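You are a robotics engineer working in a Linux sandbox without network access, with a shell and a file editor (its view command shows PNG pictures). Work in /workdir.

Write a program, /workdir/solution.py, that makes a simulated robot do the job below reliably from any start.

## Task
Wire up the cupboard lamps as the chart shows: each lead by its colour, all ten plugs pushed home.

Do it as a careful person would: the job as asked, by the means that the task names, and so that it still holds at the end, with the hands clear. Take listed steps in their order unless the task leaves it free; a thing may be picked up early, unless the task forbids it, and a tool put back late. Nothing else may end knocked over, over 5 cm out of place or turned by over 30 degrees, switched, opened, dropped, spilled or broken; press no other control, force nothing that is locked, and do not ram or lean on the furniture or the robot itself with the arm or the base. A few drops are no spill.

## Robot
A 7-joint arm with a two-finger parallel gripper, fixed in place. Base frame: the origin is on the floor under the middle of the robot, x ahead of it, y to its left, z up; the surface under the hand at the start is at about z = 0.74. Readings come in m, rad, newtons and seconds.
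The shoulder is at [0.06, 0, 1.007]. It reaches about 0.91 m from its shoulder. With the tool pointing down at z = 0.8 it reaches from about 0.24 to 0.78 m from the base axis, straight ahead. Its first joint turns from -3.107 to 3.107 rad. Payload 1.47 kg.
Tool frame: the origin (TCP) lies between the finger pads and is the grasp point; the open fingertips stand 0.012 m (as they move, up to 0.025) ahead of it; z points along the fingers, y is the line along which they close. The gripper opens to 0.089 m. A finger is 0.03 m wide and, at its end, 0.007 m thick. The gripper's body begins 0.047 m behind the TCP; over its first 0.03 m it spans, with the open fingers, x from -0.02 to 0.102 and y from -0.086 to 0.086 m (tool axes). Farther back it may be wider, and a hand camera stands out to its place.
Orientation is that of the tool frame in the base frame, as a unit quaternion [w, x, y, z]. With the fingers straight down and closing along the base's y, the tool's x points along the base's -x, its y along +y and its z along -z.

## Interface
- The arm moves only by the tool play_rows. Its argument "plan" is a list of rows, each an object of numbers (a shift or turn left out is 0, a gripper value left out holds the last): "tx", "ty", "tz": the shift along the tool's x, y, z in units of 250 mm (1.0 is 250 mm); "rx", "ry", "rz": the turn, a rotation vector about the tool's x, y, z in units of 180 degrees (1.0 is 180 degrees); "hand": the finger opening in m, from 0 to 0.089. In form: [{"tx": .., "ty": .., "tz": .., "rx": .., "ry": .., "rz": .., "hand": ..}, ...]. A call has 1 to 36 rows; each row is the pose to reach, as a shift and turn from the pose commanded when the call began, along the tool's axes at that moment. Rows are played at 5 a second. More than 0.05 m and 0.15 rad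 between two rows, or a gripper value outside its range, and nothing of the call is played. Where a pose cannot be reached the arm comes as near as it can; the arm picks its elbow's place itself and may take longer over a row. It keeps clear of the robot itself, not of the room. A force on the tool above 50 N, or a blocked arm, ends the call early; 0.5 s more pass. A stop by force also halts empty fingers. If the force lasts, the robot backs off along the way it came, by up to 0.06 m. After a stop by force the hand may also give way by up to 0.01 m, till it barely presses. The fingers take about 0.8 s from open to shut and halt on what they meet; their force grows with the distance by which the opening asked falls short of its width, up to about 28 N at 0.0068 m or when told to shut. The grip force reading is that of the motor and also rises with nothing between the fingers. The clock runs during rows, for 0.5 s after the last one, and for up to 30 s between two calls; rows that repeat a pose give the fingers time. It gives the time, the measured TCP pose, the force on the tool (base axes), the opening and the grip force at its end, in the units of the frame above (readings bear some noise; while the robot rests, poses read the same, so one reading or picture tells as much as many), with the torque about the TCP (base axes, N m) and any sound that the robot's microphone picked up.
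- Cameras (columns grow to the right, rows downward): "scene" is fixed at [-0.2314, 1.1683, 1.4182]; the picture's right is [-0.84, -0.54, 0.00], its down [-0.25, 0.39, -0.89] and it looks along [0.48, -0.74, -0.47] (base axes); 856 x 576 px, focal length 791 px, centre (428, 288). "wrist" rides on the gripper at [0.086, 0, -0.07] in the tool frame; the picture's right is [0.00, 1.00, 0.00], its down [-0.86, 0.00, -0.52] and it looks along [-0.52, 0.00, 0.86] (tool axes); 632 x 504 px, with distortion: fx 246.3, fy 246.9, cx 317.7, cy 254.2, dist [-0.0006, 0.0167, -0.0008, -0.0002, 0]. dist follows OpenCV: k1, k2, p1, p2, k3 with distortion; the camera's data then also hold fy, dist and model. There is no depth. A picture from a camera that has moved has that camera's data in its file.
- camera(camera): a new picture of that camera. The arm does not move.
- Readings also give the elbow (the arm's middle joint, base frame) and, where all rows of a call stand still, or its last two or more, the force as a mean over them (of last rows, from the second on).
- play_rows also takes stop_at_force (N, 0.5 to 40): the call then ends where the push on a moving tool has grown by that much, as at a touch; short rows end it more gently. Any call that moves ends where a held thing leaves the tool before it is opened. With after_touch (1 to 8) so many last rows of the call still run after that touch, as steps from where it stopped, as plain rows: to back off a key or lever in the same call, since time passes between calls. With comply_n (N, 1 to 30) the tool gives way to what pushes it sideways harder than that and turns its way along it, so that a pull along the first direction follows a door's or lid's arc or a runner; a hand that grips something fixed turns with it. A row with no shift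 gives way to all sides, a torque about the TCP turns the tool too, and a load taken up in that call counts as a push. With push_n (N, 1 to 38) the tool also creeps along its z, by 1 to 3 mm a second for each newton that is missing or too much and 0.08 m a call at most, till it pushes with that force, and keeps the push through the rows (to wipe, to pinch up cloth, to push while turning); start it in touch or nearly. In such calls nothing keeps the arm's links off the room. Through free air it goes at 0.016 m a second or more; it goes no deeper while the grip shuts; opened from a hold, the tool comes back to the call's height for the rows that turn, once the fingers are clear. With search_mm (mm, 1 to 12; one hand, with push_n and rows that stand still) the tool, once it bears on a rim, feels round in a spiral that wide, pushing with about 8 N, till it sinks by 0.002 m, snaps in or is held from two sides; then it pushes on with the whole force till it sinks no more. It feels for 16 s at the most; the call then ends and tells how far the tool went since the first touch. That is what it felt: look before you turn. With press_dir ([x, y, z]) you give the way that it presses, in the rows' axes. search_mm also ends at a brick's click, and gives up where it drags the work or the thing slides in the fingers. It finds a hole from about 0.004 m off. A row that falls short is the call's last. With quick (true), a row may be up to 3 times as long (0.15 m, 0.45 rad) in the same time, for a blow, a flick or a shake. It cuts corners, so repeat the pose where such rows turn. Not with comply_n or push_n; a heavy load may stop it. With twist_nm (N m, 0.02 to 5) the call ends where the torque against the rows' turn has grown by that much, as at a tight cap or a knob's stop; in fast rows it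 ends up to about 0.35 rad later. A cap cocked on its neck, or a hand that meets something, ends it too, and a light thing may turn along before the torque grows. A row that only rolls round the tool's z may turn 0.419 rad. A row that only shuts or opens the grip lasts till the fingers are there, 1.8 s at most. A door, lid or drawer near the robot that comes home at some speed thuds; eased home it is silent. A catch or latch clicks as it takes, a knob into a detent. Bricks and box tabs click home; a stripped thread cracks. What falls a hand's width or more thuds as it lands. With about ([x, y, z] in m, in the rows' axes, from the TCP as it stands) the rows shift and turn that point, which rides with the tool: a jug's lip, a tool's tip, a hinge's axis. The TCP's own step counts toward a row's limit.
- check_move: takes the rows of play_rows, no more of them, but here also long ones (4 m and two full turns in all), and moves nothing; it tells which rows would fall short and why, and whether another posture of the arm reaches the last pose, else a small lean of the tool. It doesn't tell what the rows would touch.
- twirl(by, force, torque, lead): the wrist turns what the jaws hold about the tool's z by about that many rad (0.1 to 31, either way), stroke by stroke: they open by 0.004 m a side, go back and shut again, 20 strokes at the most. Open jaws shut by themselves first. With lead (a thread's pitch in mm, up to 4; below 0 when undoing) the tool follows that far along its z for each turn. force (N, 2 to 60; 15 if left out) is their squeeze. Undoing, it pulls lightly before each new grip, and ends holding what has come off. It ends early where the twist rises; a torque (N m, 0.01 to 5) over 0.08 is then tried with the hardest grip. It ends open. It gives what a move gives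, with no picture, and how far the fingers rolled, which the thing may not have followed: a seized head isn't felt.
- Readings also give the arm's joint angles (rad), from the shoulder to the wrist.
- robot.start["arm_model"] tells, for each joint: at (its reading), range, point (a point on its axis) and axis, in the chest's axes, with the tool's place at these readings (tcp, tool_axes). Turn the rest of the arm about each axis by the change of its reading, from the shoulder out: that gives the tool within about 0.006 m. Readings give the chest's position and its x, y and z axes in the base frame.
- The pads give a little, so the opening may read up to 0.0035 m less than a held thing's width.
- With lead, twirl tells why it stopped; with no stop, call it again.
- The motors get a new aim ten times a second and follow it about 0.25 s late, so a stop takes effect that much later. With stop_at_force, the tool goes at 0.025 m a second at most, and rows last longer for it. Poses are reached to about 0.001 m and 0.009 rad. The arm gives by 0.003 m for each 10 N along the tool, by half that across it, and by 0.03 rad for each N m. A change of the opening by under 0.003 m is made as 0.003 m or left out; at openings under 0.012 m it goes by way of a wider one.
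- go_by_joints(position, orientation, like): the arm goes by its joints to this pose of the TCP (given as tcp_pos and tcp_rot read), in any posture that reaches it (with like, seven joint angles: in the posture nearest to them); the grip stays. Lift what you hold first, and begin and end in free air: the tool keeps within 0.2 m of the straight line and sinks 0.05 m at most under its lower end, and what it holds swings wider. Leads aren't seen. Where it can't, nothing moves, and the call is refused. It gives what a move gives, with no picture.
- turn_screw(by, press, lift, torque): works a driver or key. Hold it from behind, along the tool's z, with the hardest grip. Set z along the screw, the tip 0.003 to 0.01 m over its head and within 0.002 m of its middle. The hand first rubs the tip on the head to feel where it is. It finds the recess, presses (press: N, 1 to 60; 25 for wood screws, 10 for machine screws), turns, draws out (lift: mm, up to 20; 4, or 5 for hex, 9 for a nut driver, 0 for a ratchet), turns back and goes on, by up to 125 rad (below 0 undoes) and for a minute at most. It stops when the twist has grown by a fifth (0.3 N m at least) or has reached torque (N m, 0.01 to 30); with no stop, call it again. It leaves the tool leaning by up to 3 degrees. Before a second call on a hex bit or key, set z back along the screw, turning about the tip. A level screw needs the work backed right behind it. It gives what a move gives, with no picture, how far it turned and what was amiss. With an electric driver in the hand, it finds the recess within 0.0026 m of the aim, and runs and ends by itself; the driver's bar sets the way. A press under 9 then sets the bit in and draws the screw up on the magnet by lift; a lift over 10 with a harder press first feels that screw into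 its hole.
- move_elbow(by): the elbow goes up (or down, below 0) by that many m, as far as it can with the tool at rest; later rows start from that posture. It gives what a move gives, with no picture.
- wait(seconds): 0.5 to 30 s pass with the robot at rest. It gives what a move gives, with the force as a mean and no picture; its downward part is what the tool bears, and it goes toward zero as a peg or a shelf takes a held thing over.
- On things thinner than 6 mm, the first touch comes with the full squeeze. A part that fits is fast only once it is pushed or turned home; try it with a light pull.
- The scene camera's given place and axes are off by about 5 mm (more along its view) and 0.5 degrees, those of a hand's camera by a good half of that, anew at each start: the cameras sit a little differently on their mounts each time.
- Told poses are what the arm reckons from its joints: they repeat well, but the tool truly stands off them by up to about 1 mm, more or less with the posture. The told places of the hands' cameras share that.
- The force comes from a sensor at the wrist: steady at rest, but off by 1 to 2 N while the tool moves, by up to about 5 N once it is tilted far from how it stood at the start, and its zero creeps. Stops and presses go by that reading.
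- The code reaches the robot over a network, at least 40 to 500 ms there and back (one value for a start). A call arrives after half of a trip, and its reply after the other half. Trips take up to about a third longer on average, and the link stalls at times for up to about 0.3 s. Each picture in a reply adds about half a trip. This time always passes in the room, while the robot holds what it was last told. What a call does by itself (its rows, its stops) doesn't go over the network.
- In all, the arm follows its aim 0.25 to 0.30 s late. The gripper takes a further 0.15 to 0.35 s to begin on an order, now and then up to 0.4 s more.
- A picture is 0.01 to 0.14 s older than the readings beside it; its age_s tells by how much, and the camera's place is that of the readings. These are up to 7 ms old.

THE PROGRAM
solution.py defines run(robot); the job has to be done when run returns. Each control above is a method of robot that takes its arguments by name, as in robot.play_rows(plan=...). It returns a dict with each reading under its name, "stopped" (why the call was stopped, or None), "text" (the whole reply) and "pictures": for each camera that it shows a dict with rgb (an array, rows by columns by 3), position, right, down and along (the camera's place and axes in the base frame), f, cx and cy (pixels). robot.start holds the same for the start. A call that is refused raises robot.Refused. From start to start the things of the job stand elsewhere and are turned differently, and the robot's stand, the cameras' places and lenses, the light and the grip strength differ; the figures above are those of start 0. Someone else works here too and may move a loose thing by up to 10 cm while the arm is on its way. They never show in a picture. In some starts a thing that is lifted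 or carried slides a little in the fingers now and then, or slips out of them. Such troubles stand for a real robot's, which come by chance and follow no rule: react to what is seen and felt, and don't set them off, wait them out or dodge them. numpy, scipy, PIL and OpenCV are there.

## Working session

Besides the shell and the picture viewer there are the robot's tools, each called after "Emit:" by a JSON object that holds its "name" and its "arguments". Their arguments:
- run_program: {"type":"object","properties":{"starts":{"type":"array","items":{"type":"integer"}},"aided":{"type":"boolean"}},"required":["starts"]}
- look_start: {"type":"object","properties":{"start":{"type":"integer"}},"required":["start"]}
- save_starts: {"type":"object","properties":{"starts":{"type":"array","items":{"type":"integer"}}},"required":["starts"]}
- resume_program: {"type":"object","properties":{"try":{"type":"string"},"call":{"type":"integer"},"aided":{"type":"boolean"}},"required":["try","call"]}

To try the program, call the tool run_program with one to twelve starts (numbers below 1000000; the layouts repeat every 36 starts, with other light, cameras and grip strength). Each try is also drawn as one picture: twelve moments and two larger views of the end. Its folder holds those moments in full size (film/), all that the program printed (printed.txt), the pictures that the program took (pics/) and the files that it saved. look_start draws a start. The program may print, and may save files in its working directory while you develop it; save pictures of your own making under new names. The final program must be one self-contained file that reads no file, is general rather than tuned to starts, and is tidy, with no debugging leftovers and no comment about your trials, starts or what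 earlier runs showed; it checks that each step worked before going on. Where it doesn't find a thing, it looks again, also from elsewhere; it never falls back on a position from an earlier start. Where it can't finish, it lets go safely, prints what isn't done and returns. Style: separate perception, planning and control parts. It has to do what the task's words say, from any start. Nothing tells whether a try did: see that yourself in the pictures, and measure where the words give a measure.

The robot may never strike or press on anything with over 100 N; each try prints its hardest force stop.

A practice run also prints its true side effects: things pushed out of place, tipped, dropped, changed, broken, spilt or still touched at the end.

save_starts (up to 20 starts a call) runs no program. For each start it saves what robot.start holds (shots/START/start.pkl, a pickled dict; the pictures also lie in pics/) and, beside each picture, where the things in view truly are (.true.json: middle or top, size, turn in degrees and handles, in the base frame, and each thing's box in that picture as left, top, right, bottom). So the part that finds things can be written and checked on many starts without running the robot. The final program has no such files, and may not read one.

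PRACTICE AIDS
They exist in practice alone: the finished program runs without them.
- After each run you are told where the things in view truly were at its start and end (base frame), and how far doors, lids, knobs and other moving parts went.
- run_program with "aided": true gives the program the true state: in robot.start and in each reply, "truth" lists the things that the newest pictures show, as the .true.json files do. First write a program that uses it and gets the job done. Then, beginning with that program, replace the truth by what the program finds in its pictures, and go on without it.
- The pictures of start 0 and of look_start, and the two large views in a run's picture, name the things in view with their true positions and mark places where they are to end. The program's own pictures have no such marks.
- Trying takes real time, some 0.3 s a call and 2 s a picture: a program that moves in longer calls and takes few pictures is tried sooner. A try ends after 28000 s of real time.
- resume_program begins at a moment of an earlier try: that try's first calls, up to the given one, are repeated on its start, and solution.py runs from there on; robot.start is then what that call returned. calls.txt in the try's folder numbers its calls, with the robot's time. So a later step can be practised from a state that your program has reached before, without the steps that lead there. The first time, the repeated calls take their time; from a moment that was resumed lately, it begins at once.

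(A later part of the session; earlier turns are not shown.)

```bash
cd /workdir; wc -l src/*; cat build.sh; ls dev dev/bak runs | head -150
```

```text
   207 src/00_head.py
   209 src/10_view.py
   185 src/20_bench.py
   246 src/30_plugs.py
   159 src/40_plan.py
   347 src/50_work.py
   125 src/60_arm.py
   166 src/70_survey.py
   253 src/80_hand.py
   192 src/90_job.py
  2089 total
#!/bin/bash
# usage: ./build.sh [extra dev files...]
cd /workdir && cat src/*.py "$@" > solution.py && python3 -c "import ast;ast.parse(open('solution.py').read())" && wc -l solution.py
dev:
ba0.py
bak
base0.py
base1.py
base2.py
ca0.py
ca1.py
ca2.py
ca3.py
ca4.py
ca5.py
cam0.py
collect.py
e1.py
ed.py
elb.py
fp0.py
fp1.py
hook.py
ih0.py
kin0.py
la0.py
la1.py
lg.py
load.py
mem.py
mkstate.py
ov.py
pl0.py
pl1.py
rk.py
s0.py
sc0.py
sg.py
sh.py
sh0.py
sh1.py
sh2.py
sh3.py
shade.pkl
state.py
t1.py
t2.py
t3.py
traces.py
wall.py
x1.py
x2.py
x3.py
x4.py
x5.py
x6.py
x7.py
x8.py
x9.py
yw.py

dev/bak:
src_0040
src_0045
src_0130
src_1638
src_1815
src_1840_plugrock
src_1915
src_1930_cordgrip
src_2000_plugtugs
src_2200

runs:
003_start0
004_start0
005_start0
006_start0
006_start1
006_start11
006_start21
006_start27
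006_start5
009_start0
010_start0
010_start1
010_start11
010_start21
010_start27
010_start5
011_start0
011_start21
011_start5
012_start0
013_start0
014_start0
014_start1
014_start2
014_start3
014_start4
014_start6
014_start7
014_start8
015_start10
015_start11
015_start12
015_start13
015_start2
015_start6
015_start7
015_start9
016_start5
017_start24
017_start32
017_start5
018_start5
019_start5
020_start32
021_start32
022_start32
023_start32
024_start5
025_start24
026_start24
027_start24
027_start32
027_start5
028_start5
030_start24
030_start32
030_start5
031_start24
032_start32
032_start41
032_start60
033_start41
033_start68
033_start77
033_start96
034_start218
034_start227
034_start230
034_start231
034_start232
034_start233
035_start234
035_start235
035_start236
035_start237
035_start238
035_start239
036_start241
036_start242
```

```bash
cd /workdir; cat src/00_head.py src/40_plan.py
```

```text
"""Wire up the cupboard lamps: read the chart, then plug in both ends of the five leads.

Perception finds the rail, its sockets, the chart and the plugs in wrist pictures.
Planning chooses viewpoints, grasps, the order of work and where loose ends are laid.
Control moves the arm, checks each step and repeats what did not work.
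"""
from collections import Counter
from dataclasses import dataclass
from functools import cached_property, lru_cache, partial
from itertools import product, takewhile

import cv2
import numpy as np
from scipy.ndimage import label, maximum_filter
from scipy.optimize import least_squares, linear_sum_assignment
from scipy.spatial.transform import Rotation

# ======================================================================================
# Dimensions of the kit (m) and geometry
# ======================================================================================

TABLE_Z = 0.74
UP = np.array([0.0, 0.0, 1.0])

# Rail frame: the origin is on the table under the first socket; x runs along the rail to the
# lamps, y into the sockets, z up.
SOCKETS = {"power unit OUT": 0.0, "dimmer IN": 0.085, "dimmer OUT": 0.135, "splitter IN": 0.22,
           "splitter A": 0.265, "splitter B": 0.30, "splitter C": 0.335,
           "sink lamp": 0.44, "rack lamp": 0.54, "coffee lamp": 0.64}
SOCKET_HEIGHT = 0.036
RAIL_SPAN, RAIL_DEPTH, RAIL_HEIGHT, CLAMP = (-0.114, 0.706), (-0.003, 0.089), 0.018, 0.022
UNIT_DEPTH = 0.072
UNITS = ((-0.085, 0.026, 0.058), (0.065, 0.155, 0.058), (0.2, 0.361, 0.058),  # from, to, top
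         (0.404, 0.476, 0.065), (0.504, 0.576, 0.065), (0.604, 0.676, 0.065))

CHART_WIDTH, CHART_LENGTH, CHART_LEAN, CHART_BASE = 0.42, 0.305, np.radians(30), 0.193

# Plug frame: the origin is in the middle of the square body; x points to the barrel's tip.
PLUG_HALF, PLUG_FRONT, PLUG_TIP, PLUG_TAIL = 0.0064, 0.014, 0.024, -0.024
LEAD_LENGTH = {"black": 0.204, "grey": 0.204, "red": 0.224, "yellow": 0.375, "blue": 0.545}
COLOURS = tuple(LEAD_LENGTH)
OPENING = 0.022  # of the empty hand


def unit(v):
    return v / np.linalg.norm(v, axis=-1, keepdims=True)


def ramp(x, low, high):
    return np.clip((x - low) / (high - low), 0.0, 1.0)


def wrap(angle):
    return (angle + np.pi) % (2 * np.pi) - np.pi


def turn(rotvec):
    return cv2.Rodrigues(np.array(rotvec, float))[0]


def turn_between(a, b):
    """The rotation vector, in the axes of a, that takes orientation a to b."""
    return Rotation.from_matrix(a.T @ b).as_rotvec()


def between(x, low, high):
    return (x >= low) & (x <= high)


def heading(direction):
    return np.arctan2(direction[1], direction[0])


@dataclass
class Frame:
    """A place p with axes R (as columns)."""
    p: np.ndarray
    R: np.ndarray

    def __matmul__(self, other):
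        return Frame(self.out(other.p), self.R @ other.R)

    def inverse(self):
        return Frame(-self.p @ self.R, self.R.T)

    def out(self, points):
        return np.asarray(points, float) @ self.R.T + self.p

    def into(self, points):
        return (np.asarray(points, float) - self.p) @ self.R

    def shifted(self, by):
        return Frame(self.p + by, self.R)

    def offset(self, shift=(0, 0, 0), rotvec=(0, 0, 0)):
        """This frame, shifted and turned along its own axes."""
        return self @ Frame(np.array(shift, float), turn(rotvec))


def level_frame(x, y, z, yaw):
    return Frame(np.array([x, y, z], float), turn([0, 0, yaw]))


@dataclass
class Box:
    frame: Frame
    low: tuple
    high: tuple

    def distance(self, points):
        """Signed distance of points from the box."""
        local = self.frame.into(points)
        gap = np.maximum(self.low - local, local - self.high)
        return np.linalg.norm(np.maximum(gap, 0), axis=-1) + np.minimum(gap.max(axis=-1), 0)

    def corners(self):
        return self.frame.out(list(product(*zip(self.low, self.high))))

    def hit(self, origin, rays):
        """How far each ray goes till it meets the box (inf for a miss)."""
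        start = self.frame.into(origin)
        near, far = 0.0, np.inf
        for axis in range(3):
            slope = rays @ self.frame.R[:, axis].astype(np.float32) + 1e-9
            a = float(self.low[axis] - start[axis]) / slope
            b = float(self.high[axis] - start[axis]) / slope
            near, far = np.maximum(near, np.minimum(a, b)), np.minimum(far, np.maximum(a, b))
        return np.where(near < far, near, np.inf)


def plug_box(frame):
    return Box(frame, (PLUG_TAIL, -PLUG_HALF, -PLUG_HALF), (PLUG_FRONT + 0.006, PLUG_HALF, PLUG_HALF))


def fingertip_z(opening):
    """How far the fingertips stand ahead of the TCP: the fingers swing on parallel links."""
    return np.sqrt(0.055 ** 2 - (opening / 2 - 0.009) ** 2) - 0.030


def hand_parts(opening):
    """The gripper as convex parts, each given by the corners of its two end faces (tool frame)."""
    def slab(z, half_x, y_low, y_high, x=0.0):
        return [(x - half_x, y_low, z), (x + half_x, y_low, z), (x + half_x, y_high, z), (x - half_x, y_high, z)]

    y, tip = opening / 2, fingertip_z(opening)
    sections = [slab(tip, 0.015, y, y + 0.007), slab(tip - 0.036, 0.016, y, y + 0.014),
                slab(tip - 0.058, 0.017, y, y + 0.035), slab(-0.09, 0.018, 0.01, 0.062)]
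    finger = [np.array(a + b) for a, b in zip(sections, sections[1:])]
    body = [slab(-0.047, 0.022, -0.035, 0.035), slab(-0.075, 0.038, -0.052, 0.052), slab(-0.30, 0.06, -0.055, 0.055)]
    camera = slab(-0.05, 0.02, -0.022, 0.022, 0.085) + slab(-0.10, 0.025, -0.022, 0.022, 0.085)
    return (finger + [part * [1, -1, 1] for part in finger]
            + [np.array(a + b) for a, b in zip(body, body[1:])] + [np.array(camera)])


class Bench:
    """What stands still: the rail, the table top and the chart, as far as they are known."""

    def __init__(self):
        self.rail = None
        self.chart = None  # level frame at the middle of the chart's foot, axes like the rail's
        self.chart_at_first = None  # where it was first found
        self.top = ((RAIL_SPAN[0] - 0.2, -0.2), (RAIL_SPAN[1] + 0.15, 0.35))  # table, in the rail frame
        self.plugged = {}  # socket: colour of the plug in it

    def rail_boxes(self):
        if self.rail is None:
            return []
        (x0, x1), (y0, y1) = RAIL_SPAN, RAIL_DEPTH
        return ([Box(self.rail, (x0, y0, 0), (x1, y1, RAIL_HEIGHT)),
                 Box(self.rail, (x0 - CLAMP, 0.027, 0), (x1 + CLAMP, 0.06, RAIL_HEIGHT + 0.003))]
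                + [Box(self.rail, (a, 0, 0), (b, UNIT_DEPTH, top)) for a, b, top in UNITS])

    def place_chart(self, frame):
        self.chart, self.chart_at_first = frame, self.chart_at_first or frame

    def chart_sheet(self):
        """The chart's face: x to the right, y up the sheet, z out of it."""
        return self.chart.offset(rotvec=(np.pi / 2 - CHART_LEAN, 0, 0))

    def chart_boxes(self):
        if self.chart is None:
            return []
        half = CHART_WIDTH / 2 + 0.005
        return [Box(self.chart_sheet(), (-half, 0, -0.03), (half, CHART_LENGTH + 0.005, 0.003)),
                Box(self.chart, (-half, 0, 0), (half, CHART_BASE, 0.01))]

    def walls(self):
        """The room beyond the table's ends, where a wall may stand."""
        if self.rail is None:
            return []
        (left, _), (right, _) = self.top
        return [Box(self.rail, (a, -2, -1), (b, 2, 2)) for a, b in ((left - 1, left + 0.025), (right - 0.025, right + 1))]

    def boxes(self):
        plugs = [plug_box(self.seat(socket)) for socket in self.plugged]
        return self.rail_boxes() + self.chart_boxes() + self.walls() + plugs

    def table_margin(self, points):
        """How far points lie inside the table's edges."""
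        local = self.rail.into(points)[..., :2]
        return np.minimum(local - self.top[0], self.top[1] - local).min(axis=-1)

    def seat(self, socket):
        """The frame of a plug that is home in this socket."""
        return self.rail.offset((SOCKETS[socket], -PLUG_FRONT, SOCKET_HEIGHT), (0, 0, np.pi / 2))


# ======================================================================================
# Planning: the arm's reach and the hand's room
# ======================================================================================

FINGERS_DOWN = np.diag([1.0, -1.0, -1.0])
CAMERA_PLACE = np.array([0.086, 0.0, -0.07])
CAMERA_TILT = np.radians(31)


def tool_axes(yaw, roll=0.0, pitch=0.0):
    """Fingers down with the camera's side towards `yaw`; a pitch leans the fingers that way."""
    return turn([0, 0, yaw]) @ turn([roll, 0, 0]) @ turn([0, -pitch, 0]) @ FINGERS_DOWN


class Kinematics:
    """The arm's joints, solved with the elbow up over the line from the shoulder to the wrist."""

    FREE = np.array([1, 1, 0, 1, 1, 1, 1])

    def __init__(self, start):
        model = start["arm_model"]
        chest = Frame(np.array(start["chest position"]), np.array(start["chest axes"]).T)
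        self.zero = np.array(model["at"])
        self.points, self.axes = chest.out(model["point"]), unit(np.array(model["axis"]) @ chest.R.T)
        axes = Rotation.from_matrix(chest.R @ np.array(model["tool_axes"]).T).as_matrix()
        self.tool = Frame(chest.out(model["tcp"]), axes)
        self.shoulder = self.points[1]
        self.limits = np.array(model["range"]) + [0.05, -0.05]
        self.limits[3, 0] = 0.68  # the elbow stays bent
        self.limits[5, 0] = 0.12  # the wrist stays bent

    def bearing(self, point):
        return np.arctan2(point[1] - self.shoulder[1], point[0] - self.shoulder[0])

    def forward(self, joints):
        moved, points, axes = Frame(np.zeros(3), np.eye(3)), [], []
        for point, axis, change in zip(self.points, self.axes, joints - self.zero):
            points.append(moved.out(point))
            axes.append(moved.R @ axis)
            rotation = turn(axis * change)
            moved = moved @ Frame(point - rotation @ point, rotation)
        return moved @ self.tool, np.array(points), np.array(axes)

    def solve(self, pose):
        """Joint angles for this tool pose, or None if it is out of easy reach."""
        if np.linalg.norm(pose.out([0, 0, -0.247]) - self.shoulder) > 0.73:
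            return None
        _, _, _, yaw, _, _ = self.coordinates(pose)
        bearing = self.bearing(pose.p)
        joints = np.array([bearing, 0, 0, 2.0, 0, 1.1, np.clip(bearing - yaw, -3.0, 3.0)])
        for _ in range(25):
            miss, change = self._correction(joints, pose, self.FREE)
            if miss < 3e-4:
                return joints if np.all(between(joints, *self.limits.T)) else None
            joints += change * min(1.0, 0.5 / np.abs(change).max())
        return None

    def follow(self, poses):
        """The places of the elbow and the wrist on the way through close-set poses, as the joints turn least."""
        joints, places = self.solve(poses[0]), []
        for pose in poses:
            for _ in range(2):
                joints += self._correction(joints, pose, np.ones(7))[1]
            places.extend(self.forward(joints)[1][[3, 5]])
        return np.array(places)

    def _correction(self, joints, pose, free):
        """How far the tool is from the pose, and the least turn of the free joints towards it."""
        tool, points, axes = self.forward(joints)
        error = np.r_[pose.p - tool.p, 0.3 * tool.R @ turn_between(tool.R, pose.R)]
        jacobian = np.r_[np.cross(axes, tool.p - points).T, 0.3 * axes.T] * free
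        return np.linalg.norm(error), jacobian.T @ np.linalg.solve(jacobian @ jacobian.T + 1e-4 * np.eye(6), error)

    def coordinates(self, pose):
        """Place, yaw, roll and pitch; between two of these the last joint never meets its end."""
        yaw, roll, pitch = Rotation.from_matrix(pose.R @ FINGERS_DOWN).as_euler("ZXY")
        bearing = self.bearing(pose.p)
        return np.r_[pose.p, bearing + wrap(yaw - bearing), roll, -pitch]

    def blend(self, a, b, shares):
        """Poses on the way from a to b."""
        first, last = self.coordinates(a), self.coordinates(b)
        return [Frame(c[:3], tool_axes(*c[3:])) for c in first + np.outer(shares, last - first)]


@lru_cache(maxsize=1)
def hand_points():
    """Points all over the gripper's surface, densest on the fingers."""
    points = []
    for part in hand_parts(OPENING):
        count = 7 if part[:, 2].max() > 0 else 5
        shares = np.linspace(0, 1, count)
        for level in shares:
            a, b, c, d = part[:4] + level * (part[4:] - part[:4])
            for u, v in product(shares, repeat=2):
                if level == 0 or u in (0, 1) or v in (0, 1):
                    points.append((1 - v) * (a + u * (b - a)) + v * (d + u * (c - d)))
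    return np.array(points)


def clearance(poses, boxes):
    """The least distance of the gripper from the boxes, over these poses."""
    points = np.concatenate([pose.out(hand_points()) for pose in poses])
    return min((box.distance(points).min() for box in boxes), default=np.inf)


def plan_view(kinematics, boxes, eye, target, yaws):
    """A tool pose with the camera at or near the eye and the target in open sight, or None.

    `yaws` are the preferred directions of the camera's side of the hand.
    """
    eye, target = np.array(eye, float), np.array(target, float)
    outward = kinematics.bearing(eye)
    easy = kinematics.shoulder + 0.5 * np.array([np.cos(outward), np.sin(outward), 0])
    for give in (0.0, 0.03, 0.06, 0.1, 0.15):
        place = eye + give * unit(np.r_[(easy - eye)[:2], 1e-6]) + UP * give / 2
        for yaw, pitch in product([*yaws, outward], (0.0, 0.25, 0.5, 0.75, 1.0, 1.25, -0.25)):
            axes = tool_axes(yaw, 0, pitch)
            pose = Frame(place - axes @ CAMERA_PLACE, axes)
            back, side, ahead = (target - place) @ axes @ turn([0, -CAMERA_TILT, 0]) * [-1, 1, 1]
            if not (between(back, -0.72 * ahead, 0.0) and abs(side) < 0.95 * ahead):
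                continue
            if (pose.out(hand_points())[:, 2].min() > TABLE_Z + 0.05
                    and clearance([pose], boxes) > 0.015 and kinematics.solve(pose) is not None):
                return pose
    return None


def raised(pose, height):
    return pose.shifted(UP * max(0.0, height - pose.p[2]))


def swing_is_free(kinematics, bench, joints, goal):
    """Whether the hand stays clear when all joints turn evenly from these angles to those of the goal."""
    last = kinematics.solve(goal)
    if last is None:
        return False
    poses = [kinematics.forward(angles)[0] for angles in np.linspace(joints, last, 15)]
    lowest = min(pose.out(hand_points())[:, 2].min() for pose in poses)
    return lowest > TABLE_Z + 0.075 and clearance(poses, bench.boxes()) > 0.025


def plan_travel(kinematics, bench, start, goal):
    """Waypoints that take the empty hand from one pose to another, over the rail and round the chart."""
    def free(route):
        poses = [pose for a, b in zip([start] + route, route) for pose in kinematics.blend(a, b, np.linspace(0, 1, 7))]
        return clearance(poses, bench.boxes()) >= min(0.015, at_ends - 0.001)

    at_ends = clearance([start, goal], bench.boxes())
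    low = TABLE_Z + 0.085
    routes = [[raised(start, height), raised(goal, height), goal] for height in (low, low + 0.05)]
    if bench.rail is not None:
        def over_rail(pose):
            along, depth, _ = bench.rail.into(pose.p)
            return raised(pose, low + 0.06).shifted(-bench.rail.R[:, 1] * max(0.0, depth - 0.02))
        routes.append([raised(start, low + 0.06), over_rail(start), over_rail(goal), raised(goal, low + 0.06), goal])
    return next(filter(free, routes), routes[-1])
```

```bash
cd /workdir; cat src/50_work.py
```

```text
# ======================================================================================
# Planning: grasps, the order of work and where loose ends are laid
# ======================================================================================

STANDOFF = 0.016  # how far from home a plug waits in front of its socket
CARRY = 0.04  # how far above the sockets it is carried
HOVER = 0.055  # how far the hand stands back from a grasp
BEND = 0.035  # radius with which a cord droops
SKIM = 0.02  # how far above the table a cord is drawn along
FOREARM = 0.15  # how far the forearm bulges from the line through the elbow and the wrist
LEANS = [(0, 0), (0.18, 0), (0.32, 0), (0, 0.13), (0, -0.13), (0.2, 0.15), (0.2, -0.15), (0, 0.24), (0, -0.24),
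         (-0.2, 0), (0.32, 0.24), (0.32, -0.24), (-0.2, 0.24), (-0.2, -0.24), (0.5, 0), (-0.4, 0)]  # pitch, roll


@dataclass
class Grasp:
    tool: Frame  # where the jaws close
    held: Frame  # the plug in the tool's frame
    cost: float  # of its lean

    def hover(self):
        return self.tool.offset((0, 0, -HOVER))


@dataclass
class Landing:
    socket: str  # for the lead's first plug
    frame: Frame  # where its second plug is laid
    cost: float


@dataclass
class Route:
    """How a held plug gets to its socket: tool poses on which its cord may catch, and those that follow."""
    socket: str
    seat: Frame
    wary: list
    free: list


@dataclass
class Tug:
    poses: list  # in which a pinched cord is drawn ever farther
    way: float  # 1 if that drags the chart to its right, -1 to its left


@dataclass
class Rocking:
    """How a pinched cord is worked loose."""
    grasp: Grasp
    low: Tug  # away from the corner
    high: Tug  # beyond the corner
    rest: Frame  # where the cord is laid down when the high tug has freed it


def fingertips():
    """The corners of the fingertips, open and shut on a plug."""
    return np.array([(x, side * (opening / 2 + out), fingertip_z(opening)) for x in (-0.015, 0.015)
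                     for side in (-1, 1) for opening in (OPENING, 2 * PLUG_HALF) for out in (0, 0.007)])


def grasp_pose(frame, pitch, roll, floor):
    """The tool pose and the held plug's frame, with the fingers `floor` above the plug's underside.

    The fingers stay behind the plug's front, so that it can go all the way home.
    """
    yaw = heading(frame.R[:, 0])
    plug = Frame(frame.p, turn([0, 0, yaw]) @ turn([roll, 0, 0]))
    axes = tool_axes(yaw, roll, pitch)
    behind = 0.006 + 0.03 * max(0.0, -pitch)
    tool = Frame(plug.out([-behind, 0, 0]) - axes[:, 2] * fingertip_z(OPENING), axes)
    lowest = tool.out(fingertips())[:, 2].min()
    tool = tool.shifted(plug.R[:, 2] * (frame.p[2] - PLUG_HALF + floor - lowest) / np.cos(roll))
    return tool, tool.inverse() @ plug


def clutter(frame, taken):
    """The area (cm²) that other things take where the fingers come down beside a plug."""
    along, across, _ = frame.into(taken).T
    return (between(along, -0.023, 0.011) & between(np.abs(across), 0.0095, 0.0195)).sum() * (100 * TableMap.STEP) ** 2


def before_seat(seat, held, back=STANDOFF, height=CARRY):
    """The tool pose with the held plug this far in front of and above its seat."""
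    return seat.offset((-back, 0, 0)).shifted(UP * height) @ held.inverse()


def plan_insertion(kinematics, bench, socket, held):
    """The plug's frame when home, rolled as far as the arm's reach needs; None if it is out of reach."""
    for roll in (0, 0.12, -0.12, 0.24, -0.24, 0.36, -0.36, 0.5, -0.5):
        seat = bench.seat(socket).offset(rotvec=(roll, 0, 0))
        if all(kinematics.solve(pose) is not None for pose in (before_seat(seat, held, -0.004, 0.0), before_seat(seat, held))):
            return seat
    return None


def plan_grasp(kinematics, bench, frame, taken, others, sockets):
    """The most upright grasp of a lying plug that has room and that reaches one of the sockets, or None.

    The fingers stop above any cord that lies beside the plug, unless their lean would leave them too little of it.
    """
    floor = 0.0045 if clutter(frame, taken) > 0.12 else 0.0
    boxes = [plug_box(other.frame) for other in others if np.linalg.norm(other.frame.p - frame.p) > 0.008]
    for pitch, roll in LEANS:
        tool, held = grasp_pose(frame, pitch, roll, max(floor - 0.006 * abs(pitch) - 0.012 * abs(roll), 0.001))
        grasp = Grasp(tool, held, 3 * abs(pitch) + 10 * abs(roll))
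        way = [tool, tool.offset((0, 0, -0.025)), grasp.hover()]
        if (clearance(way, bench.boxes()) > 0.002 and clearance(way, boxes) > 0.0005
                and all(kinematics.solve(pose) is not None for pose in way[::2])
                and any(plan_insertion(kinematics, bench, socket, held) for socket in sockets)):
            return grasp
    return None


def plan_regrip(kinematics, bench, socket, gap):
    """The grasp of a plug that stands out of its socket by the gap, and that plug's frame when home; or None."""
    for pitch in (0.0, 0.18, 0.32):
        _, held = grasp_pose(bench.seat(socket), pitch, 0.0, 0.001)
        seat = plan_insertion(kinematics, bench, socket, held)
        if seat is not None:
            return Grasp(seat.offset((-gap, 0, 0)) @ held.inverse(), held, pitch), seat
    return None


def loop_distance(bench, colour, sockets, point):
    """How far a point lies from the curve in which a lead will hang between its sockets."""
    a, b = sorted(SOCKETS[socket] for socket in sockets)
    cord, span = LEAD_LENGTH[colour] + 2 * PLUG_TAIL, b - a
    sag = 0.5 * np.sqrt(max(cord ** 2 - span ** 2, 0.0))
    angles = np.linspace(0, np.pi, 40)
    curve = np.c_[a + span * (1 - np.cos(angles)) / 2, -0.038 - 0.7 * sag * np.sin(angles)]
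    return np.linalg.norm(bench.rail.into(point)[:2] - curve, axis=1).min()


def room_around(frame, taken):
    """How far the nearest other thing is from a plug lying here."""
    return plug_box(frame).distance(np.c_[taken[:, :2], np.full(len(taken), frame.p[2])]).min(initial=1.0)


def plan_landings(kinematics, bench, colour, sockets, taken, others):
    """The best places for a lead's second plug to wait in, while its first is in a socket.

    They have room, and the wrist can turn the plug from there to its socket the short way round.
    """
    options = []
    for (first, second), angle in product((sockets, sockets[::-1]), np.radians(np.arange(3, 62, 3))):
        side = np.sign(SOCKETS[second] - SOCKETS[first])

        def lying(root, slack, straightening):
            way, axis = (np.array([side * np.cos(a), -np.sin(a), 0]) for a in (angle, angle - straightening))
            place = np.array([SOCKETS[first], -root, PLUG_HALF]) + way * (LEAD_LENGTH[colour] - slack)
            return bench.rail.offset(place, (0, 0, heading(axis)))

        laid, settled = lying(0.05, 0.04, 0.0), lying(0.072, 0.066, 0.2)  # the cord's bend at the socket shifts it
        rooms = np.array([room_around(settled, taken), -bench.rail.into(laid.p)[1] - 0.05,
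                          bench.table_margin(settled.p) - 0.02])
        if rooms[1:].min() > 0.01:
            crowd = sum(np.exp(-plug_box(settled).distance(other.frame.p) / 0.025) for other in others)
            roll = heading(bench.rail.R[:, 1]) - side * (np.pi / 2 + angle) - kinematics.bearing(laid.p)
            cost = np.exp(-rooms / 0.022).sum() + 3 * crowd + ramp(abs(roll), 2.8, 3.1)
            options.append((cost, first, second, laid, settled))
    landings = []
    for cost, first, second, laid, settled in sorted(options, key=lambda option: option[0]):
        if sum(landing.socket == first for landing in landings) < 4:
            grasp = plan_grasp(kinematics, bench, settled, taken[:0], [], [second])
            if grasp is not None and grasp.cost < 1.5:
                landings.append(Landing(first, laid, cost + 0.3 * grasp.cost))
    return sorted(landings, key=lambda landing: landing.cost)


def hanging(colour, spot, yaw, pitch):
    """The frame of a held plug when the tip of the lead's other plug hangs at the spot."""
    back = -PLUG_TAIL * np.cos(pitch) + BEND * (1 - np.sin(pitch))
    drop = LEAD_LENGTH[colour] - PLUG_TAIL * np.sin(pitch) + BEND * (np.cos(pitch) + pitch - np.pi / 2)
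    level = Frame(spot, turn([0, 0, yaw]))
    return level.offset((back, 0, drop), (0, -pitch, 0))


def passable(kinematics, bench, *way):
    """Whether the hand can go through these poses, clear of what stands on the bench."""
    poses = [pose for a, b in zip(way, way[1:]) for pose in kinematics.blend(a, b, np.linspace(1, 0.2, 5))]
    return all(kinematics.solve(pose) is not None for pose in poses) and clearance(poses, bench.boxes()) > 0.008


def forearm_has_room(kinematics, bench, *way):
    """Whether the elbow and the wrist, which swing wide on a long way, keep the forearm off the walls."""
    places = kinematics.follow([pose for a, b in zip(way, way[1:]) for pose in kinematics.blend(a, b, np.linspace(0, 1, 15))])
    return min(wall.distance(places).min() for wall in bench.walls()) > FOREARM


def plan_rocking(kinematics, bench, pinch):
    """How to walk a pinched cord along the chart's foot and out at its corner; or None.

    A steady pull only drags the chart. So the cord is taken close by, and tugged by turns low and away from the corner
    and up and beyond it. In the low tug the fingers are upright, so that they can take a fresh hold on the table.
    """
    chart, half, side, along = bench.chart, CHART_WIDTH / 2, np.sign(pinch.along), abs(pinch.along)
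    tips = Frame(np.array([0, 0, fingertip_z(OPENING)]), FINGERS_DOWN)

    def leaning(frame, lean):
        """The tool pose with the fingertips at this frame, leaning away from the robot."""
        return Frame(frame.p, turn(-lean * turn(UP * kinematics.bearing(frame.p))[:, 1]) @ frame.R) @ tips.inverse()

    def place(x, y, z):
        return chart.offset((side * x, y, z), UP * np.pi * (side < 0))

    def stroke(origin, lines):
        """Tool poses along the first of these lines of places that the hand can follow, coming from the origin."""
        for line, lean in product(lines, (0.0, 0.15, 0.3, 0.45, 0.6)):
            poses = [leaning(place(*point), lean) for point in line]
            if passable(kinematics, bench, origin, poses[0], poses[-1], origin):
                return poses
        return None

    def upright(x):
        """The upright tool pose at this x that is nearest to the foot and has room down to the table; or None."""
        poses = (leaning(place(x, y, SKIM), 0.0) for y in np.arange(-0.035, -0.13, -0.005))
        pose = next((pose for pose in poses if kinematics.solve(pose) is not None), None)
        return pose if pose is not None and clearance([pose.shifted(-UP * SKIM)], bench.boxes()) > 0.002 else None

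    for aside, lean, spot in product((0.0, 0.006), (0.0, 0.12, 0.24), pinch.cord):
        grasp = Grasp(leaning(spot.shifted(UP * 0.009 * lean - chart.R[:, 1] * aside), lean), tips, lean)
        if kinematics.solve(grasp.tool) is None or clearance([grasp.tool], bench.boxes()) < 0.0:
            continue
        length = np.linalg.norm(spot.p - chart.out([pinch.along, 0, 0]))
        low = list(takewhile(bool, map(upright, along - 0.8 * length - np.arange(0.0, 0.2, 0.011))))
        lines = [[(along + 0.6 * length + 0.9 * step, -0.005, 0.8 * length - 0.01 + 0.4 * step)
                  for step in np.arange(0.0, most, 0.011)] for most in (0.28, 0.22, 0.16)]
        high = len(low) > 6 and stroke(low[0], lines)
        rest = high and stroke(high[-1], [[(half + 0.05, y, 0.012)] for y in (-0.03, -0.015, 0.0)])
        if rest:
            return Rocking(grasp, Tug(low, -side), Tug(high, side), rest[0])
    return None


def plan_lay(kinematics, bench, colour, start, held, tail, landings):
    """The route that lifts a lead clear, moves it over a landing and lays it out towards its socket; or None.

    `tail` is where its other plug lies, if that is known.
    """
    free = partial(passable, kinematics, bench)
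    behind_rail = tail is None or max(bench.rail.into(start.p)[1], bench.rail.into(tail)[1]) > 0
    if tail is None:
        tail = (start @ held).out([-LEAD_LENGTH[colour] / 2, 0, 0])
    along, depth, _ = bench.rail.into((2 * start.p + tail) / 3)
    if bench.rail.into(start.p)[1] > 0:
        origin = bench.rail.out([along, RAIL_DEPTH[1] + 0.04, 0.1])
    else:
        origin = bench.rail.out([along, np.clip(depth, bench.top[0][1] + 0.09, -0.08), 0.1 if behind_rail else 0.04])
    inward = unit((kinematics.shoulder - start.p) * [1, 1, 0])
    rises = [start.shifted(UP * up + inward * near) for near, up in product((0.0, 0.03), (0.05, 0.12))]
    rises += [Frame(rises[-1].p, tool_axes(kinematics.bearing(start.p), 0, 0.7))]
    rises = [rise for rise in rises if free(start, rise)]
    for landing in landings:
        seat = plan_insertion(kinematics, bench, landing.socket, held)
        spot = landing.frame.out([PLUG_TIP, 0, 0])
        stages = [origin, np.r_[spot[:2], origin[2]], spot]
        yaws = (heading(-landing.frame.R[:, 0]), heading(bench.rail.R[:, 1]), kinematics.bearing(spot), None)
        for pitch, yaw in product((0, 0.5, 0.9, 1.3), yaws if seat else ()):
            hangs = [hanging(colour, stage, kinematics.bearing(stage) if yaw is None else yaw, pitch) @ held.inverse()
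                     for stage in stages]
            if kinematics.solve(hangs[0]) is not None and free(*hangs, before_seat(seat, held)):
                rise = next((rise for rise in rises if free(rise, hangs[0])), None)
                if rise is not None and forearm_has_room(kinematics, bench, start, rise, *hangs, before_seat(seat, held)):
                    return Route(landing.socket, seat, [rise, hangs[0]], [*hangs[1:], before_seat(seat, held)])
    return None


def plan_carry(kinematics, bench, socket, start, held):
    """The route of a lead's second plug to its socket, or None."""
    seat = plan_insertion(kinematics, bench, socket, held)
    if seat is None:
        return None
    goal = before_seat(seat, held)
    return Route(socket, seat, [raised(start, goal.p[2]), goal], [])


def plan_parking(kinematics, bench, socket, held, taken):
    """The tool pose at which a held plug lies on the table near a socket, with as much room as may be."""
    options = []
    for shift, depth in product(np.arange(-0.06, 0.061, 0.015), np.arange(0.055, 0.13, 0.015)):
        frame = bench.rail.offset((SOCKETS[socket] + shift, -depth, PLUG_HALF), (0, 0, np.pi / 2))
        tool = frame @ held.inverse()
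        awkward = clearance([tool], bench.boxes()) < 0.004 or kinematics.solve(tool) is None
        cost = np.exp(-room_around(frame, taken) / 0.015) + 3 * np.hypot(shift, depth - 0.07) + 10 * awkward
        options.append((cost, tool))
    return min(options, key=lambda option: option[0])[1]


class Chooser:
    """Picks the plug to take next, from those in sight, and plans its route."""

    def __init__(self, kinematics, bench, wiring, front, plugs):
        self.kinematics, self.bench, self.wiring, self.front, self.plugs = kinematics, bench, wiring, front, plugs
        self.planned = {}  # colour: landings

    def free_sockets(self, colour):
        return [socket for socket in self.wiring[colour] if socket not in self.bench.plugged]

    def landings(self, colour):
        if colour not in self.planned:
            others, taken = [plug for plug in self.plugs if plug.colour != colour], self.front.taken(but=colour)
            self.planned[colour] = plan_landings(self.kinematics, self.bench, colour, self.wiring[colour], taken, others)
        return self.planned[colour]

    def route(self, plug, start, held):
        """The route of this plug, lifted to the tool pose `start`; or None."""
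        sockets = self.free_sockets(plug.colour)
        if len(sockets) == 1:
            return plan_carry(self.kinematics, self.bench, sockets[0], start, held)
        tail = next((other.frame.p for other in self.plugs if other.colour == plug.colour and other is not plug), None)
        return plan_lay(self.kinematics, self.bench, plug.colour, start, held, tail, self.landings(plug.colour))

    def covers(self, colour, plug):
        """Whether a plug of another lead lies under the curve in which this lead hangs when it is done."""
        return plug.colour != colour and loop_distance(self.bench, colour, self.wiring[colour], plug.frame.p) < 0.025

    def choose(self, candidates, taken, misses):
        """Begun leads come first, then short ones that have room to be laid and that will cover no plug that is needed.

        Of a lead's two plugs, the one that lies more open and that allows the more upright grasp is taken.
        """
        grasps = [(plug, plan_grasp(self.kinematics, self.bench, plug.frame, taken, self.plugs, self.free_sockets(plug.colour)))
                  for plug in candidates]
        grasps = [(plug, grasp) for plug, grasp in grasps if grasp is not None]
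        done = [colour for colour in COLOURS if not self.free_sockets(colour)]

        def easiest(colour, after):
            """The cost of the best grasp of a lead once another is done."""
            return min((grasp.cost for plug, grasp in grasps if plug.colour == colour and not self.covers(after, plug)), default=6)

        ranked = []
        for plug, grasp in grasps:
            colour = plug.colour
            cost = (grasp.cost - easiest(colour, colour) + 2 * min(clutter(plug.frame, taken), 1.5) + 3 * misses(plug)
                    + 10 * max(0.72 - plug.match, 0.0) + 8 * any(self.covers(lead, plug) for lead in done))
            if len(self.free_sockets(colour)) == 2:
                if not self.landings(colour):
                    continue
                cost += (20 * LEAD_LENGTH[colour] + 2 * self.landings(colour)[0].cost
                         + 2 * sum(self.covers(colour, other) for other in self.plugs)
                         + sum(easiest(lead, colour) - easiest(lead, lead) for lead in COLOURS))
            ranked.append((cost, plug, grasp))
        for _, plug, grasp in sorted(ranked, key=lambda option: option[0]):
            if self.route(plug, grasp.hover(), grasp.held) is not None:
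                return plug
        return None
```

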